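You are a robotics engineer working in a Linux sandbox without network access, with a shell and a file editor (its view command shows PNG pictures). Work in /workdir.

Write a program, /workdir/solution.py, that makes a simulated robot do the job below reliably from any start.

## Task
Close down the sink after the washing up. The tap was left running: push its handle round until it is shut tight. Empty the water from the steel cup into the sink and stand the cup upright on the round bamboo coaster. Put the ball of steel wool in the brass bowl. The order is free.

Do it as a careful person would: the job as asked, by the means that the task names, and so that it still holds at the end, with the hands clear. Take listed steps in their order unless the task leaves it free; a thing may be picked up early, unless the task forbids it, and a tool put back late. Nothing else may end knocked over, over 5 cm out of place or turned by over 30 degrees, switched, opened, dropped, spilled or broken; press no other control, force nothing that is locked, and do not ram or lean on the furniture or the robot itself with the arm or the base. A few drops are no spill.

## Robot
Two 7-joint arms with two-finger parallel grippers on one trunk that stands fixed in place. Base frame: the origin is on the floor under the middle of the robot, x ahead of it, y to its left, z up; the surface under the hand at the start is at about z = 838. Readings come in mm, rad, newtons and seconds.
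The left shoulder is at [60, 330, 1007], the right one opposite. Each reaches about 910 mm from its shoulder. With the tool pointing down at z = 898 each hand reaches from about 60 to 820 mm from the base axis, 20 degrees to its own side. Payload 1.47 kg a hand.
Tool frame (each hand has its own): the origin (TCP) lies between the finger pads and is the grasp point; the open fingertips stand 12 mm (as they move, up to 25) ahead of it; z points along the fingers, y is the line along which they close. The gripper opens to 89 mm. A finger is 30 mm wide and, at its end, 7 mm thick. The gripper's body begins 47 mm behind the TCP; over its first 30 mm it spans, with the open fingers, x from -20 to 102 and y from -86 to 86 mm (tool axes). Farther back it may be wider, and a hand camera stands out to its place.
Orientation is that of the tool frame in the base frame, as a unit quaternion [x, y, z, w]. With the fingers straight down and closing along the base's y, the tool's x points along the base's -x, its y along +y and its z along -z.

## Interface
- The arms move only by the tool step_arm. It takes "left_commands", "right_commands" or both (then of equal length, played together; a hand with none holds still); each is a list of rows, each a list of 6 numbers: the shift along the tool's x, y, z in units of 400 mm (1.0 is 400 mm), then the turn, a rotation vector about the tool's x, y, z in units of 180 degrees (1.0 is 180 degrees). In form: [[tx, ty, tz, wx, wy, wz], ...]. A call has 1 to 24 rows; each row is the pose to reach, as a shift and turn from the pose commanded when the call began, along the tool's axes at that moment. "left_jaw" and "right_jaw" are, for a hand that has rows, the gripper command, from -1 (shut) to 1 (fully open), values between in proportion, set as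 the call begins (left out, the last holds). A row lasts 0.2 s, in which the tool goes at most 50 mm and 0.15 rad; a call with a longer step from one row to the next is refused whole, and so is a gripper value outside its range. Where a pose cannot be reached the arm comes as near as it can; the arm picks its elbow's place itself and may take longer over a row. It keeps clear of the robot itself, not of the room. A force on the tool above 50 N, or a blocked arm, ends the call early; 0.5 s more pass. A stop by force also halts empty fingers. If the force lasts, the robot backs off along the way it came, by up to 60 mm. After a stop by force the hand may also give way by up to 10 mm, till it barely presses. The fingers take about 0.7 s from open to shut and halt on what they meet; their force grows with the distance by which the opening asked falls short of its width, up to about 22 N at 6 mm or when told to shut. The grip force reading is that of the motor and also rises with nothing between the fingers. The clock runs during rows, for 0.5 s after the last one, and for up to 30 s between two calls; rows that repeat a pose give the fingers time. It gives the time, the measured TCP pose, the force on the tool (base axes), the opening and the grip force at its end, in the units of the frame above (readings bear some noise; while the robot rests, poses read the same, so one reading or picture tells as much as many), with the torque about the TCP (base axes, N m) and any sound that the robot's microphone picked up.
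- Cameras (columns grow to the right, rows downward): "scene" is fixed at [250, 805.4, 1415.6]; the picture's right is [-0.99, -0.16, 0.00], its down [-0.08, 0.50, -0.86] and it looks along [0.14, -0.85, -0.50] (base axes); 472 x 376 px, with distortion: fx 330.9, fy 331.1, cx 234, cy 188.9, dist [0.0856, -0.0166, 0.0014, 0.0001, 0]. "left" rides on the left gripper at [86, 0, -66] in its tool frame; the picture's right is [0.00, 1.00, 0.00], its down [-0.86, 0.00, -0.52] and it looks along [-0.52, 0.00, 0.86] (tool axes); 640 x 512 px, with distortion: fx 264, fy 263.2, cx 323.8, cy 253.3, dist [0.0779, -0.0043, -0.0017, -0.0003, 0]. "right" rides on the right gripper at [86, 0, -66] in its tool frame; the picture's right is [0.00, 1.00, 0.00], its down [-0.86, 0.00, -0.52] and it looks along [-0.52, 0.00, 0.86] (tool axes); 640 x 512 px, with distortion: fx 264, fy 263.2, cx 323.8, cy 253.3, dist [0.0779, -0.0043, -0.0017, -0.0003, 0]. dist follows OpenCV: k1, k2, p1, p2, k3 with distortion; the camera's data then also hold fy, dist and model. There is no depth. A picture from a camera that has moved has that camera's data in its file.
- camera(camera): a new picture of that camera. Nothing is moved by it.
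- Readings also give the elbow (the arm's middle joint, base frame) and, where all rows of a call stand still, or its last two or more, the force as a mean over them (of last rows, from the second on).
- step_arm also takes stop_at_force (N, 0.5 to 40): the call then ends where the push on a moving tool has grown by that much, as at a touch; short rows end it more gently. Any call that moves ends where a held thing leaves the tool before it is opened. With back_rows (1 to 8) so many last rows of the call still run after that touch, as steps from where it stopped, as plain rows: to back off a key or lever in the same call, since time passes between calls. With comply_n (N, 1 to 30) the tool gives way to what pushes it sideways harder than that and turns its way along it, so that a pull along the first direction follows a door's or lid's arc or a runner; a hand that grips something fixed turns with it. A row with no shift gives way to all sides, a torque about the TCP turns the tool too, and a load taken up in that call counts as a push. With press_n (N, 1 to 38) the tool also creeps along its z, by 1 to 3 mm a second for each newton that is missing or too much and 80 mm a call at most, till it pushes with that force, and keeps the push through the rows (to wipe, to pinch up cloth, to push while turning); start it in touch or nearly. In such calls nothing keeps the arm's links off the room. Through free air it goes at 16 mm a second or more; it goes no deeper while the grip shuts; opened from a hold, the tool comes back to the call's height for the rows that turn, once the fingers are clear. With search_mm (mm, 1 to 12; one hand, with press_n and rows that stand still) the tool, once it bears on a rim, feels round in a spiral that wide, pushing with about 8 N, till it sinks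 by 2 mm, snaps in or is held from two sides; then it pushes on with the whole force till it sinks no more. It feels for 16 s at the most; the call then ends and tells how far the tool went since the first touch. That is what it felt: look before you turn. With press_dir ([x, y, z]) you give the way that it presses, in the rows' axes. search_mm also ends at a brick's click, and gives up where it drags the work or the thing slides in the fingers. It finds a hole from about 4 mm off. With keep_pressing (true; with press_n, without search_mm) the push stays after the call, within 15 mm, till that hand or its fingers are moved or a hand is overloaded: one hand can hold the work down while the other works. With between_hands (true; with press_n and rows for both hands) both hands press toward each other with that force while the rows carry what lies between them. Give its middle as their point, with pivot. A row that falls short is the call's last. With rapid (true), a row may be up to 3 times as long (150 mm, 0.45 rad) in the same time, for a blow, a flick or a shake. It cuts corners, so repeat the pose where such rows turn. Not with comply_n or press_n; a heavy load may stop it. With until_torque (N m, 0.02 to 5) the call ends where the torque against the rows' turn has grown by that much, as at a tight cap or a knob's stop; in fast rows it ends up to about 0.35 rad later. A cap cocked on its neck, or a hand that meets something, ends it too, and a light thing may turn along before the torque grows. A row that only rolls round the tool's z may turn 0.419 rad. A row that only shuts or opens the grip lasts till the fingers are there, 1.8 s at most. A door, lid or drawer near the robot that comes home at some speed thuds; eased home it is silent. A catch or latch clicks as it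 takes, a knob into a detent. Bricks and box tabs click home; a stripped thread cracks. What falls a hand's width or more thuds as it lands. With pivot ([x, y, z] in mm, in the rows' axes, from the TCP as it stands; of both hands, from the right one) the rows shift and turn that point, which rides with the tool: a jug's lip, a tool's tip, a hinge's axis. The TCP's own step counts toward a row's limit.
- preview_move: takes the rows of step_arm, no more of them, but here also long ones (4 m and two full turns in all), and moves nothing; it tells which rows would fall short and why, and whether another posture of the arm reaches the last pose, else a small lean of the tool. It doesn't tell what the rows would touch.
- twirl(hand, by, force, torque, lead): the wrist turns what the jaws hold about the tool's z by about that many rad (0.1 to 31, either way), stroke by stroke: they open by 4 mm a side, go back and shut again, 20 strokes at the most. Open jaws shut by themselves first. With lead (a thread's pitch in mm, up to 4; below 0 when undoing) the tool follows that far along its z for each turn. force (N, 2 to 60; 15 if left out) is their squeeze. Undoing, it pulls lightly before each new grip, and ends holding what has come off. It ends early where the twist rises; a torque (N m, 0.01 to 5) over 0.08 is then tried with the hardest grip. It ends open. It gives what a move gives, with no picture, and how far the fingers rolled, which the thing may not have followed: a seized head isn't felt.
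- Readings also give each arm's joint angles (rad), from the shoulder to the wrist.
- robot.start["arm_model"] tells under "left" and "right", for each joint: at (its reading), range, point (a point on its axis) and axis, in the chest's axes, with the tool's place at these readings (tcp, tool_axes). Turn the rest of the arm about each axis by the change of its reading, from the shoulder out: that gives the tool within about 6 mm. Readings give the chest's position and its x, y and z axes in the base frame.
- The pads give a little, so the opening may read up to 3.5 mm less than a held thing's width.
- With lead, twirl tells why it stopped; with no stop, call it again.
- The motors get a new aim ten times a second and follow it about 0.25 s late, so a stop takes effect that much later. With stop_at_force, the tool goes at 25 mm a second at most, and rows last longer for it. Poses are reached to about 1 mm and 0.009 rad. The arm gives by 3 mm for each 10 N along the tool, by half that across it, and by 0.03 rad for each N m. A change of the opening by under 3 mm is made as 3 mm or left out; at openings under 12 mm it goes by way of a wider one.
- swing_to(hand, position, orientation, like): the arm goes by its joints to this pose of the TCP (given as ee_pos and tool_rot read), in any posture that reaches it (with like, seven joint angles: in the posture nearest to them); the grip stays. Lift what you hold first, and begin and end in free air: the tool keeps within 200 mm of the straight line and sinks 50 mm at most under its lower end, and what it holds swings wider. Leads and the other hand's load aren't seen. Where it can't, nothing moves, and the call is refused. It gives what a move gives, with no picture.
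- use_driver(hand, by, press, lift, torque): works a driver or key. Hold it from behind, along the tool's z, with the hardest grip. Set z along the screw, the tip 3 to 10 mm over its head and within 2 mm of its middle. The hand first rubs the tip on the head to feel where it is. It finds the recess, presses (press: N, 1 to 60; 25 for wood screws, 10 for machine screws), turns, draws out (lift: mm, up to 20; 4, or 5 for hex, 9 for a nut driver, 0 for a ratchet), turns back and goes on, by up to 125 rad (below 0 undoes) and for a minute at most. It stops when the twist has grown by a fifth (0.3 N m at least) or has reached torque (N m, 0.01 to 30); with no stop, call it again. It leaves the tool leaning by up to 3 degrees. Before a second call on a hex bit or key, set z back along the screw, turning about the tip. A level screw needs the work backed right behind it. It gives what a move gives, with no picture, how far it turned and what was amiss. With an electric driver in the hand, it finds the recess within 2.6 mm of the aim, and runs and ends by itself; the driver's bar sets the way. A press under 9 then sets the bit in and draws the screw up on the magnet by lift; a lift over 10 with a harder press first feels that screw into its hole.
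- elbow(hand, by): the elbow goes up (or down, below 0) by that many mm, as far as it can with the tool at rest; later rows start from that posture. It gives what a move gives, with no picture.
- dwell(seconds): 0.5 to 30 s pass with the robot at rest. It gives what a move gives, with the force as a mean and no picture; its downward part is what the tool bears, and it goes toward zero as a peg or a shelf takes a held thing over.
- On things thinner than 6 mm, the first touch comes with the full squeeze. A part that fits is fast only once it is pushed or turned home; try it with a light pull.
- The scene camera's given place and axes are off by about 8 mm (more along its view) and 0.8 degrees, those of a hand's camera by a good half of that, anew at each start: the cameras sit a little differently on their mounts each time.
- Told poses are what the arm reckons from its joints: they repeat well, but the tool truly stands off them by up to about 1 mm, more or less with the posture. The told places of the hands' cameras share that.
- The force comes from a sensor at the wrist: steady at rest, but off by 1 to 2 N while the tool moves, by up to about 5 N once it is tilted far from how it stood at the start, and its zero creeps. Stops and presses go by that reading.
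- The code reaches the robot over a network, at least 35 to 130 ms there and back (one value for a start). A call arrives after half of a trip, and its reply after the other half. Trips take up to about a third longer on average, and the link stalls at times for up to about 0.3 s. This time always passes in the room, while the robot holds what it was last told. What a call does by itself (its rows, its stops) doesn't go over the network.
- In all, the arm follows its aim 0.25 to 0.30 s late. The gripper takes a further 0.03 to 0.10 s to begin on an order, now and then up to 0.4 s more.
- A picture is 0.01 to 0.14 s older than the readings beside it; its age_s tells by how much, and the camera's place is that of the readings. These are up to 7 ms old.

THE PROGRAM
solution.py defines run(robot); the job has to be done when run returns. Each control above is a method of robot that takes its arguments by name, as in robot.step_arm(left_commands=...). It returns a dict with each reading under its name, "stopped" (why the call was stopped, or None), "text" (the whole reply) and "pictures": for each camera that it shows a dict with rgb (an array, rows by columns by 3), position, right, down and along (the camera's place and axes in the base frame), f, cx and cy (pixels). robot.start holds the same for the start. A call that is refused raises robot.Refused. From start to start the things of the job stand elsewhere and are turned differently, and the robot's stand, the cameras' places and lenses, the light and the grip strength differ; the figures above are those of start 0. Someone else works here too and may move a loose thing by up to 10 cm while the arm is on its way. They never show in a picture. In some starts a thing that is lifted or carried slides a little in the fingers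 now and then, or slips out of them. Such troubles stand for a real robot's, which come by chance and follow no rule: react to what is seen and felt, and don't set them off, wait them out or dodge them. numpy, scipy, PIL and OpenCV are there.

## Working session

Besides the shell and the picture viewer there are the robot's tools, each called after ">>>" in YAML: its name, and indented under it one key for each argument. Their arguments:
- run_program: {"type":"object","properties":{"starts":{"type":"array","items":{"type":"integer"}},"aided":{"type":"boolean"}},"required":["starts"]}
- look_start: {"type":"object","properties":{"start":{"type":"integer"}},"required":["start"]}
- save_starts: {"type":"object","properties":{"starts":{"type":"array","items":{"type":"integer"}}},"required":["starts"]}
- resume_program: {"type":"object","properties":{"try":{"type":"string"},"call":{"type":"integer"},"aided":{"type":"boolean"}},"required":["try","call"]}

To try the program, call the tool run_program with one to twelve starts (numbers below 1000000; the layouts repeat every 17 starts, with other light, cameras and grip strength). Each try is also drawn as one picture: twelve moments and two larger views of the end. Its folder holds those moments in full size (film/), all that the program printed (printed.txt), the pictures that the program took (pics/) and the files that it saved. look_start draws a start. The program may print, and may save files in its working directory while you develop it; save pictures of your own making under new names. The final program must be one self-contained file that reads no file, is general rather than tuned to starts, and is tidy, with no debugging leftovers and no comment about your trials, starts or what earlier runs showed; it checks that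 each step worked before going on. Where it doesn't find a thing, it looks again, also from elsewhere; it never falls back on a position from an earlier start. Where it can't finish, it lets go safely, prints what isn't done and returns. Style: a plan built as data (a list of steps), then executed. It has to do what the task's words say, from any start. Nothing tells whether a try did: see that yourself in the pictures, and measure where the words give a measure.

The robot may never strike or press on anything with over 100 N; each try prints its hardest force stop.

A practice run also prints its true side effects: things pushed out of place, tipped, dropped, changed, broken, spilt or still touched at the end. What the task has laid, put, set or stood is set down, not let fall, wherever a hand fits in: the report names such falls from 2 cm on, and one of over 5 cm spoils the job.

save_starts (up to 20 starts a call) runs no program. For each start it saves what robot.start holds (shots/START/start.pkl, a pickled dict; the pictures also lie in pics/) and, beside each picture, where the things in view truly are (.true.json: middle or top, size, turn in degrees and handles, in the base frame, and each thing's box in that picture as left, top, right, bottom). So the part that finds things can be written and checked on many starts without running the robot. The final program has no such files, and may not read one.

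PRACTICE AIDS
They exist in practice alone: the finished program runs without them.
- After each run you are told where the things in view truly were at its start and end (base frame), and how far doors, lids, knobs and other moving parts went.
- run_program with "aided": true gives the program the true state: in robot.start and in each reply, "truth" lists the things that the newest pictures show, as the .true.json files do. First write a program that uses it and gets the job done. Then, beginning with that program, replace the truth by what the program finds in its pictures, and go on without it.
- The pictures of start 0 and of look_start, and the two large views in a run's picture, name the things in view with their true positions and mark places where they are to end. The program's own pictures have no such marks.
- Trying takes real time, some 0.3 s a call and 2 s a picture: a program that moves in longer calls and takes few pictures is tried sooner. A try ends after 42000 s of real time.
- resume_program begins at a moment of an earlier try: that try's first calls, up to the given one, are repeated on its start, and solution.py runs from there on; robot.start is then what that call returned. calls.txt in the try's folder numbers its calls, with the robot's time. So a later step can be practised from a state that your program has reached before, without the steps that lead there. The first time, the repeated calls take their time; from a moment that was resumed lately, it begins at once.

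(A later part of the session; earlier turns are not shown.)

>>> run_program:
  starts: [68,69,70,71,72,73,74]

```text
start 68: the program ran to its end; ended at 169 s after 88 calls; force stops 0; side effects: none; picture: runs/025_start68/film.png
truly, at the start (base frame, mm): kitchen tap middle [695.0, -212.0, 1033.0], turned to 55.0 degrees (shut 0.0, open 90.0); steel cup middle [398.0, 192.0, 891.0], turned -139.0 degrees; steel sink middle [510.0, -205.0, 755.0], turned -90.0 degrees; bamboo coaster middle [389.0, 350.0, 841.0], turned -94.0 degrees; steel scourer middle [562.0, 90.0, 855.0], turned 81.0 degrees; bell metal bowl middle [551.0, 258.0, 861.0], turned -132.0 degrees; kitchen left window bolt middle [721.0, 82.0, 1128.0], slid to 32.0 (shut 0.0, open 32.0); kitchen right window bolt middle [721.0, -21.0, 1128.0], slid to 32.0 (shut 0.0, open 32.0); sponge middle [688.0, 155.0, 938.0]
truly, at the end (base frame, mm): kitchen tap middle [692.0, -205.0, 1033.0], turned to 0.0 degrees (shut 0.0, open 90.0); steel cup middle [391.0, 347.0, 897.0], turned -122.0 degrees; steel sink middle [510.0, -205.0, 755.0], turned -90.0 degrees; bamboo coaster middle [389.0, 350.0, 841.0], turned -94.0 degrees; steel scourer middle [552.0, 258.0, 865.0], turned 116.0 degrees; bell metal bowl middle [551.0, 258.0, 861.0], turned -132.0 degrees; kitchen light switch middle [91.0, -694.0, 1262.0], turned to 22.0 degrees (shut 0.0, open 22.0); white mug middle [577.0, 420.0, 887.0], turned 80.0 degrees; yard light switch middle [59.0, -694.0, 1264.0], turned to 0.0 degrees (shut 0.0, open 22.0); sponge middle [688.0, 155.0, 938.0]; exhaust fan switch middle [27.0, -694.0, 1264.0], turned to 0.0 degrees (shut 0.0, open 22.0); kitchen left window bolt middle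 [721.0, 82.0, 1128.0], slid to 32.0 (shut 0.0, open 32.0); dish soap dispenser middle [688.0, 155.0, 882.0], turned -90.0 degrees; wash shed light switch middle [-5.0, -694.0, 1262.0], turned to 22.0 degrees (shut 0.0, open 22.0); white mug middle [674.0, 408.0, 887.0], turned -50.0 degrees; white mug middle [570.0, 541.0, 887.0], turned 90.0 degrees
truly, parts that move: kitchen tap turns from 0 (shut) to 90 (open) degrees: 55 at the start, -0 to 55 on the way, 0 at the end; kitchen left window bolt slides from 0 (shut) to 32 (open) mm: 32 at the start, 32 to 32 on the way, 32 at the end; kitchen right window bolt slides from 0 (shut) to 32 (open) mm: 32 at the start, 32 to 32 on the way, 32 at the end; kitchen right window turns from 0 (shut) to 85 (open) degrees: 0 at the start, 0 to 0 on the way, 0 at the end; kitchen light switch turns from 0 (shut) to 22 (open) degrees: 22 at the start, 22 to 22 on the way, 22 at the end; yard light switch turns from 0 (shut) to 22 (open) degrees: 0 at the start, 0 to 0 on the way, 0 at the end; exhaust fan switch turns from 0 (shut) to 22 (open) degrees: 0 at the start, 0 to 0 on the way, 0 at the end; wash shed light switch turns from 0 (shut) to 22 (open) degrees: 22 at the start, 22 to 22 on the way, 22 at the end
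All done.

start 69: the program ran to its end; ended at 176 s after 90 calls; force stops 0; side effects: none; picture: runs/025_start69/film.png
truly, at the start (base frame, mm): kitchen tap middle [695.0, -212.0, 1033.0], turned to 55.0 degrees (shut 0.0, open 90.0); steel cup middle [330.0, 100.0, 891.0], turned 173.0 degrees; steel sink middle [510.0, -205.0, 755.0], turned -90.0 degrees; bamboo coaster middle [363.0, 465.0, 841.0], turned 21.0 degrees; steel scourer middle [566.0, 117.0, 855.0], turned -76.0 degrees; bell metal bowl middle [450.0, 242.0, 861.0], turned -145.0 degrees; kitchen light switch middle [91.0, -694.0, 1262.0], turned to 22.0 degrees (shut 0.0, open 22.0); yard light switch middle [59.0, -694.0, 1264.0], turned to 0.0 degrees (shut 0.0, open 22.0); exhaust fan switch middle [27.0, -694.0, 1264.0], turned to 0.0 degrees (shut 0.0, open 22.0); wash shed light switch middle [-5.0, -694.0, 1262.0], turned to 22.0 degrees (shut 0.0, open 22.0); kitchen left window bolt middle [721.0, 82.0, 1128.0], slid to 32.0 (shut 0.0, open 32.0); kitchen right window bolt middle [721.0, -21.0, 1128.0], slid to 32.0 (shut 0.0, open 32.0)
truly, at the end (base frame, mm): kitchen tap middle [692.0, -205.0, 1033.0], turned to 0.0 degrees (shut 0.0, open 90.0); steel cup middle [365.0, 464.0, 897.0], turned -151.0 degrees; steel sink middle [510.0, -205.0, 755.0], turned -90.0 degrees; bamboo coaster middle [363.0, 465.0, 841.0], turned 21.0 degrees; steel scourer middle [451.0, 243.0, 865.0], turned -76.0 degrees; bell metal bowl middle [450.0, 243.0, 861.0], turned -146.0 degrees; kitchen light switch middle [91.0, -694.0, 1262.0], turned to 22.0 degrees (shut 0.0, open 22.0); white mug middle [577.0, 420.0, 887.0], turned 80.0 degrees; yard light switch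 middle [59.0, -694.0, 1264.0], turned to 0.0 degrees (shut 0.0, open 22.0); sponge middle [688.0, 155.0, 938.0]; exhaust fan switch middle [27.0, -694.0, 1264.0], turned to 0.0 degrees (shut 0.0, open 22.0); kitchen left window bolt middle [721.0, 82.0, 1128.0], slid to 32.0 (shut 0.0, open 32.0); dish soap dispenser middle [688.0, 155.0, 882.0], turned -90.0 degrees; wash shed light switch middle [-5.0, -694.0, 1262.0], turned to 22.0 degrees (shut 0.0, open 22.0); white mug middle [674.0, 408.0, 887.0], turned -50.0 degrees; white mug middle [570.0, 541.0, 887.0], turned 90.0 degrees
truly, parts that move: kitchen tap turns from 0 (shut) to 90 (open) degrees: 55 at the start, -0 to 55 on the way, 0 at the end; kitchen light switch turns from 0 (shut) to 22 (open) degrees: 22 at the start, 22 to 22 on the way, 22 at the end; yard light switch turns from 0 (shut) to 22 (open) degrees: 0 at the start, 0 to 0 on the way, 0 at the end; exhaust fan switch turns from 0 (shut) to 22 (open) degrees: 0 at the start, 0 to 0 on the way, 0 at the end; wash shed light switch turns from 0 (shut) to 22 (open) degrees: 22 at the start, 22 to 22 on the way, 22 at the end; kitchen left window bolt slides from 0 (shut) to 32 (open) mm: 32 at the start, 32 to 32 on the way, 32 at the end; kitchen right window bolt slides from 0 (shut) to 32 (open) mm: 32 at the start, 32 to 32 on the way, 32 at the end; kitchen right window turns from 0 (shut) to 85 (open) degrees: 0 at the start, 0 to 0 on the way, 0 at the end
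All done.

start 70: the program ran to its end; ended at 169 s after 88 calls; force stops 0; side effects: none; picture: runs/025_start70/film.png
truly, at the start (base frame, mm): kitchen tap middle [695.0, -262.0, 1033.0], turned to 55.0 degrees (shut 0.0, open 90.0); steel cup middle [342.0, 127.0, 891.0], turned 149.0 degrees; steel sink middle [510.0, -255.0, 755.0], turned -90.0 degrees; bamboo coaster middle [277.0, 334.0, 841.0], turned 4.0 degrees; steel scourer middle [518.0, 33.0, 855.0], turned 77.0 degrees; bell metal bowl middle [386.0, 310.0, 861.0], turned -70.0 degrees; kitchen light switch middle [91.0, -744.0, 1262.0], turned to 22.0 degrees (shut 0.0, open 22.0); yard light switch middle [59.0, -744.0, 1264.0], turned to 0.0 degrees (shut 0.0, open 22.0); kitchen left window bolt middle [721.0, 32.0, 1128.0], slid to 32.0 (shut 0.0, open 32.0); kitchen right window bolt middle [721.0, -71.0, 1128.0], slid to 32.0 (shut 0.0, open 32.0); sponge middle [688.0, 105.0, 938.0]; dish soap dispenser middle [688.0, 105.0, 882.0], turned -90.0 degrees
truly, at the end (base frame, mm): kitchen tap middle [692.0, -255.0, 1033.0], turned to -0.0 degrees (shut 0.0, open 90.0); steel cup middle [278.0, 332.0, 897.0], turned 170.0 degrees; steel sink middle [510.0, -255.0, 755.0], turned -90.0 degrees; bamboo coaster middle [277.0, 334.0, 841.0], turned 4.0 degrees; steel scourer middle [383.0, 312.0, 865.0], turned 173.0 degrees; bell metal bowl middle [386.0, 309.0, 861.0], turned -70.0 degrees; kitchen light switch middle [91.0, -744.0, 1262.0], turned to 22.0 degrees (shut 0.0, open 22.0); white mug middle [577.0, 370.0, 887.0], turned 80.0 degrees; yard light switch middle [59.0, -744.0, 1264.0], turned to 0.0 degrees (shut 0.0, open 22.0); sponge middle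 [688.0, 105.0, 938.0]; exhaust fan switch middle [27.0, -744.0, 1264.0], turned to 0.0 degrees (shut 0.0, open 22.0); kitchen left window bolt middle [721.0, 32.0, 1128.0], slid to 32.0 (shut 0.0, open 32.0); dish soap dispenser middle [688.0, 105.0, 882.0], turned -90.0 degrees; wash shed light switch middle [-5.0, -744.0, 1262.0], turned to 22.0 degrees (shut 0.0, open 22.0); white mug middle [674.0, 358.0, 887.0], turned -50.0 degrees; white mug middle [570.0, 491.0, 887.0], turned 90.0 degrees
truly, parts that move: kitchen tap turns from 0 (shut) to 90 (open) degrees: 55 at the start, -0 to 55 on the way, -0 at the end; kitchen light switch turns from 0 (shut) to 22 (open) degrees: 22 at the start, 22 to 22 on the way, 22 at the end; yard light switch turns from 0 (shut) to 22 (open) degrees: 0 at the start, 0 to 0 on the way, 0 at the end; kitchen left window bolt slides from 0 (shut) to 32 (open) mm: 32 at the start, 32 to 32 on the way, 32 at the end; kitchen right window bolt slides from 0 (shut) to 32 (open) mm: 32 at the start, 32 to 32 on the way, 32 at the end; kitchen right window turns from 0 (shut) to 85 (open) degrees: 0 at the start, 0 to 0 on the way, 0 at the end; exhaust fan switch turns from 0 (shut) to 22 (open) degrees: 0 at the start, 0 to 0 on the way, 0 at the end; wash shed light switch turns from 0 (shut) to 22 (open) degrees: 22 at the start, 22 to 22 on the way, 22 at the end
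All done.

start 71: the program ran to its end; ended at 165 s after 90 calls; force stops 0; side effects: none; picture: runs/025_start71/film.png
truly, at the start (base frame, mm): kitchen tap middle [795.0, -262.0, 1033.0], turned to 55.0 degrees (shut 0.0, open 90.0); steel cup middle [457.0, 83.0, 891.0], turned -42.0 degrees; steel sink middle [610.0, -255.0, 755.0], turned -90.0 degrees; bamboo coaster middle [385.0, 244.0, 841.0], turned -126.0 degrees; steel scourer middle [657.0, 24.0, 855.0], turned -86.0 degrees; bell metal bowl middle [490.0, 389.0, 861.0], turned 7.0 degrees; kitchen light switch middle [191.0, -744.0, 1262.0], turned to 22.0 degrees (shut 0.0, open 22.0); yard light switch middle [159.0, -744.0, 1264.0], turned to 0.0 degrees (shut 0.0, open 22.0); exhaust fan switch middle [127.0, -744.0, 1264.0], turned to 0.0 degrees (shut 0.0, open 22.0); wash shed light switch middle [95.0, -744.0, 1262.0], turned to 22.0 degrees (shut 0.0, open 22.0)
truly, at the end (base frame, mm): kitchen tap middle [792.0, -255.0, 1033.0], turned to -0.0 degrees (shut 0.0, open 90.0); steel cup middle [386.0, 241.0, 897.0], turned -24.0 degrees; steel sink middle [610.0, -255.0, 755.0], turned -90.0 degrees; bamboo coaster middle [385.0, 244.0, 841.0], turned -126.0 degrees; steel scourer middle [486.0, 386.0, 865.0], turned -45.0 degrees; bell metal bowl middle [490.0, 389.0, 861.0], turned 8.0 degrees; kitchen light switch middle [191.0, -744.0, 1262.0], turned to 22.0 degrees (shut 0.0, open 22.0); yard light switch middle [159.0, -744.0, 1264.0], turned to 0.0 degrees (shut 0.0, open 22.0); exhaust fan switch middle [127.0, -744.0, 1264.0], turned to 0.0 degrees (shut 0.0, open 22.0); wash shed light switch middle [95.0, -744.0, 1262.0], turned to 22.0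 degrees (shut 0.0, open 22.0); white mug middle [677.0, 370.0, 887.0], turned 80.0 degrees; sponge middle [788.0, 105.0, 938.0]; kitchen left window bolt middle [821.0, 32.0, 1128.0], slid to 32.0 (shut 0.0, open 32.0); dish soap dispenser middle [788.0, 105.0, 882.0], turned -90.0 degrees; white mug middle [774.0, 358.0, 887.0], turned -50.0 degrees; white mug middle [670.0, 490.0, 887.0], turned 90.0 degrees
truly, parts that move: kitchen tap turns from 0 (shut) to 90 (open) degrees: 55 at the start, -0 to 55 on the way, -0 at the end; kitchen light switch turns from 0 (shut) to 22 (open) degrees: 22 at the start, 22 to 22 on the way, 22 at the end; yard light switch turns from 0 (shut) to 22 (open) degrees: 0 at the start, 0 to 0 on the way, 0 at the end; exhaust fan switch turns from 0 (shut) to 22 (open) degrees: 0 at the start, 0 to 0 on the way, 0 at the end; wash shed light switch turns from 0 (shut) to 22 (open) degrees: 22 at the start, 22 to 22 on the way, 22 at the end; kitchen left window bolt slides from 0 (shut) to 32 (open) mm: 32 at the start, 32 to 32 on the way, 32 at the end; kitchen right window bolt slides from 0 (shut) to 32 (open) mm: 32 at the start, 32 to 32 on the way, 32 at the end; kitchen right window turns from 0 (shut) to 85 (open) degrees: 0 at the start, 0 to 0 on the way, 0 at the end
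All done.

start 72: the program ran to its end; ended at 164 s after 88 calls; force stops 0; side effects: none; picture: runs/025_start72/film.png
truly, at the start (base frame, mm): kitchen tap middle [745.0, -212.0, 1033.0], turned to 55.0 degrees (shut 0.0, open 90.0); steel cup middle [380.0, 122.0, 891.0], turned 105.0 degrees; steel sink middle [560.0, -205.0, 755.0], turned -90.0 degrees; bamboo coaster middle [526.0, 241.0, 841.0], turned 25.0 degrees; steel scourer middle [621.0, 104.0, 855.0], turned -77.0 degrees; bell metal bowl middle [462.0, 390.0, 861.0], turned 66.0 degrees; kitchen left window bolt middle [771.0, 82.0, 1128.0], slid to 32.0 (shut 0.0, open 32.0)
truly, at the end (base frame, mm): kitchen tap middle [742.0, -205.0, 1033.0], turned to -0.0 degrees (shut 0.0, open 90.0); steel cup middle [528.0, 238.0, 897.0], turned 139.0 degrees; steel sink middle [560.0, -205.0, 755.0], turned -90.0 degrees; bamboo coaster middle [526.0, 241.0, 841.0], turned 25.0 degrees; steel scourer middle [460.0, 387.0, 865.0], turned -76.0 degrees; bell metal bowl middle [462.0, 390.0, 861.0], turned 66.0 degrees; kitchen light switch middle [141.0, -694.0, 1262.0], turned to 22.0 degrees (shut 0.0, open 22.0); yard light switch middle [109.0, -694.0, 1264.0], turned to 0.0 degrees (shut 0.0, open 22.0); exhaust fan switch middle [77.0, -694.0, 1264.0], turned to 0.0 degrees (shut 0.0, open 22.0); white mug middle [627.0, 420.0, 887.0], turned 80.0 degrees; wash shed light switch middle [45.0, -694.0, 1262.0], turned to 22.0 degrees (shut 0.0, open 22.0); sponge middle [738.0, 155.0, 938.0]; kitchen left window bolt middle [771.0, 82.0, 1128.0], slid to 32.0 (shut 0.0, open 32.0); dish soap dispenser middle [738.0, 155.0, 882.0], turned -90.0 degrees; white mug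 middle [724.0, 408.0, 887.0], turned -50.0 degrees; white mug middle [620.0, 540.0, 887.0], turned 90.0 degrees
truly, parts that move: kitchen tap turns from 0 (shut) to 90 (open) degrees: 55 at the start, -0 to 55 on the way, -0 at the end; kitchen left window bolt slides from 0 (shut) to 32 (open) mm: 32 at the start, 32 to 32 on the way, 32 at the end; kitchen right window bolt slides from 0 (shut) to 32 (open) mm: 32 at the start, 32 to 32 on the way, 32 at the end; kitchen right window turns from 0 (shut) to 85 (open) degrees: 0 at the start, 0 to 0 on the way, 0 at the end; kitchen light switch turns from 0 (shut) to 22 (open) degrees: 22 at the start, 22 to 22 on the way, 22 at the end; yard light switch turns from 0 (shut) to 22 (open) degrees: 0 at the start, 0 to 0 on the way, 0 at the end; exhaust fan switch turns from 0 (shut) to 22 (open) degrees: 0 at the start, 0 to 0 on the way, 0 at the end; wash shed light switch turns from 0 (shut) to 22 (open) degrees: 22 at the start, 22 to 22 on the way, 22 at the end
All done.

start 73: the program ran to its end; ended at 168 s after 89 calls; force stops 0; side effects: none; picture: runs/025_start73/film.png
truly, at the start (base frame, mm): kitchen tap middle [745.0, -212.0, 1033.0], turned to 55.0 degrees (shut 0.0, open 90.0); steel cup middle [466.0, 146.0, 891.0], turned -9.0 degrees; steel sink middle [560.0, -205.0, 755.0], turned -90.0 degrees; bamboo coaster middle [454.0, 302.0, 841.0], turned -3.0 degrees; steel scourer middle [626.0, 61.0, 855.0], turned 7.0 degrees; bell metal bowl middle [609.0, 217.0, 861.0], turned -150.0 degrees; kitchen light switch middle [141.0, -694.0, 1262.0], turned to 22.0 degrees (shut 0.0, open 22.0); yard light switch middle [109.0, -694.0, 1264.0], turned to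 0.0 degrees (shut 0.0, open 22.0); exhaust fan switch middle [77.0, -694.0, 1264.0], turned to 0.0 degrees (shut 0.0, open 22.0); wash shed light switch middle [45.0, -694.0, 1262.0], turned to 22.0 degrees (shut 0.0, open 22.0); kitchen left window bolt middle [771.0, 82.0, 1128.0], slid to 32.0 (shut 0.0, open 32.0); kitchen right window bolt middle [771.0, -21.0, 1128.0], slid to 32.0 (shut 0.0, open 32.0); sponge middle [738.0, 155.0, 938.0]
truly, at the end (base frame, mm): kitchen tap middle [742.0, -205.0, 1033.0], turned to -0.0 degrees (shut 0.0, open 90.0); steel cup middle [457.0, 301.0, 897.0], turned 4.0 degrees; steel sink middle [560.0, -205.0, 755.0], turned -90.0 degrees; bamboo coaster middle [454.0, 302.0, 841.0], turned -3.0 degrees; steel scourer middle [610.0, 218.0, 865.0], turned 5.0 degrees; bell metal bowl middle [609.0, 217.0, 861.0], turned -150.0 degrees; kitchen light switch middle [141.0, -694.0, 1262.0], turned to 22.0 degrees (shut 0.0, open 22.0); yard light switch middle [109.0, -694.0, 1264.0], turned to 0.0 degrees (shut 0.0, open 22.0); exhaust fan switch middle [77.0, -694.0, 1264.0], turned to 0.0 degrees (shut 0.0, open 22.0); white mug middle [627.0, 420.0, 887.0], turned 80.0 degrees; wash shed light switch middle [45.0, -694.0, 1262.0], turned to 22.0 degrees (shut 0.0, open 22.0); sponge middle [738.0, 155.0, 938.0]; kitchen left window bolt middle [771.0, 82.0, 1128.0], slid to 32.0 (shut 0.0, open 32.0); dish soap dispenser middle [738.0, 155.0, 882.0], turned -90.0 degrees; white mug middle [724.0, 408.0, 887.0], turned -50.0 degrees; white mug middle [620.0, 540.0, 887.0], turned 90.0 degrees
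truly, parts that move: kitchen tap turns from 0 (shut) to 90 (open) degrees: 55 at the start, -0 to 55 on the way, -0 at the end; kitchen light switch turns from 0 (shut) to 22 (open) degrees: 22 at the start, 22 to 22 on the way, 22 at the end; yard light switch turns from 0 (shut) to 22 (open) degrees: 0 at the start, 0 to 0 on the way, 0 at the end; exhaust fan switch turns from 0 (shut) to 22 (open) degrees: 0 at the start, 0 to 0 on the way, 0 at the end; wash shed light switch turns from 0 (shut) to 22 (open) degrees: 22 at the start, 22 to 22 on the way, 22 at the end; kitchen left window bolt slides from 0 (shut) to 32 (open) mm: 32 at the start, 32 to 32 on the way, 32 at the end; kitchen right window bolt slides from 0 (shut) to 32 (open) mm: 32 at the start, 32 to 32 on the way, 32 at the end; kitchen right window turns from 0 (shut) to 85 (open) degrees: 0 at the start, 0 to 0 on the way, 0 at the end
All done.

start 74: the program ran to its end; ended at 163 s after 88 calls; force stops 0; side effects: none; picture: runs/025_start74/film.png
truly, at the start (base frame, mm): kitchen tap middle [745.0, -212.0, 1033.0], turned to 55.0 degrees (shut 0.0, open 90.0); steel cup middle [366.0, 127.0, 891.0], turned -57.0 degrees; steel sink middle [560.0, -205.0, 755.0], turned -90.0 degrees; bamboo coaster middle [391.0, 458.0, 841.0], turned -22.0 degrees; steel scourer middle [499.0, 92.0, 855.0], turned 66.0 degrees; bell metal bowl middle [545.0, 231.0, 861.0], turned -89.0 degrees; kitchen light switch middle [141.0, -694.0, 1262.0], turned to 22.0 degrees (shut 0.0, open 22.0); kitchen left window bolt middle [771.0, 82.0, 1128.0], slid to 32.0 (shut 0.0, open 32.0)
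truly, at the end (base frame, mm): kitchen tap middle [742.0, -205.0, 1033.0], turned to -0.0 degrees (shut 0.0, open 90.0); steel cup middle [394.0, 457.0, 897.0], turned -23.0 degrees; steel sink middle [560.0, -205.0, 755.0], turned -90.0 degrees; bamboo coaster middle [391.0, 458.0, 841.0], turned -22.0 degrees; steel scourer middle [545.0, 233.0, 865.0], turned 59.0 degrees; bell metal bowl middle [545.0, 231.0, 861.0], turned -89.0 degrees; white mug middle [627.0, 420.0, 887.0], turned 80.0 degrees; sponge middle [738.0, 155.0, 938.0]; kitchen left window bolt middle [771.0, 82.0, 1128.0], slid to 32.0 (shut 0.0, open 32.0); dish soap dispenser middle [738.0, 155.0, 882.0], turned -90.0 degrees; white mug middle [724.0, 408.0, 887.0], turned -50.0 degrees; white mug middle [620.0, 540.0, 887.0], turned 90.0 degrees; kitchen right window bolt middle [771.0, -21.0, 1128.0], slid to 32.0 (shut 0.0, open 32.0); wooden spatula middle [701.0, 540.0, 954.0], turned 91.0 degrees
truly, parts that move: kitchen tap turns from 0 (shut) to 90 (open) degrees: 55 at the start, -0 to 55 on the way, -0 at the end; kitchen light switch turns from 0 (shut) to 22 (open) degrees: 22 at the start, 22 to 22 on the way, 22 at the end; kitchen left window bolt slides from 0 (shut) to 32 (open) mm: 32 at the start, 32 to 32 on the way, 32 at the end; kitchen right window bolt slides from 0 (shut) to 32 (open) mm: 32 at the start, 32 to 32 on the way, 32 at the end; kitchen right window turns from 0 (shut) to 85 (open) degrees: 0 at the start, 0 to 0 on the way, 0 at the end
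All done.
```

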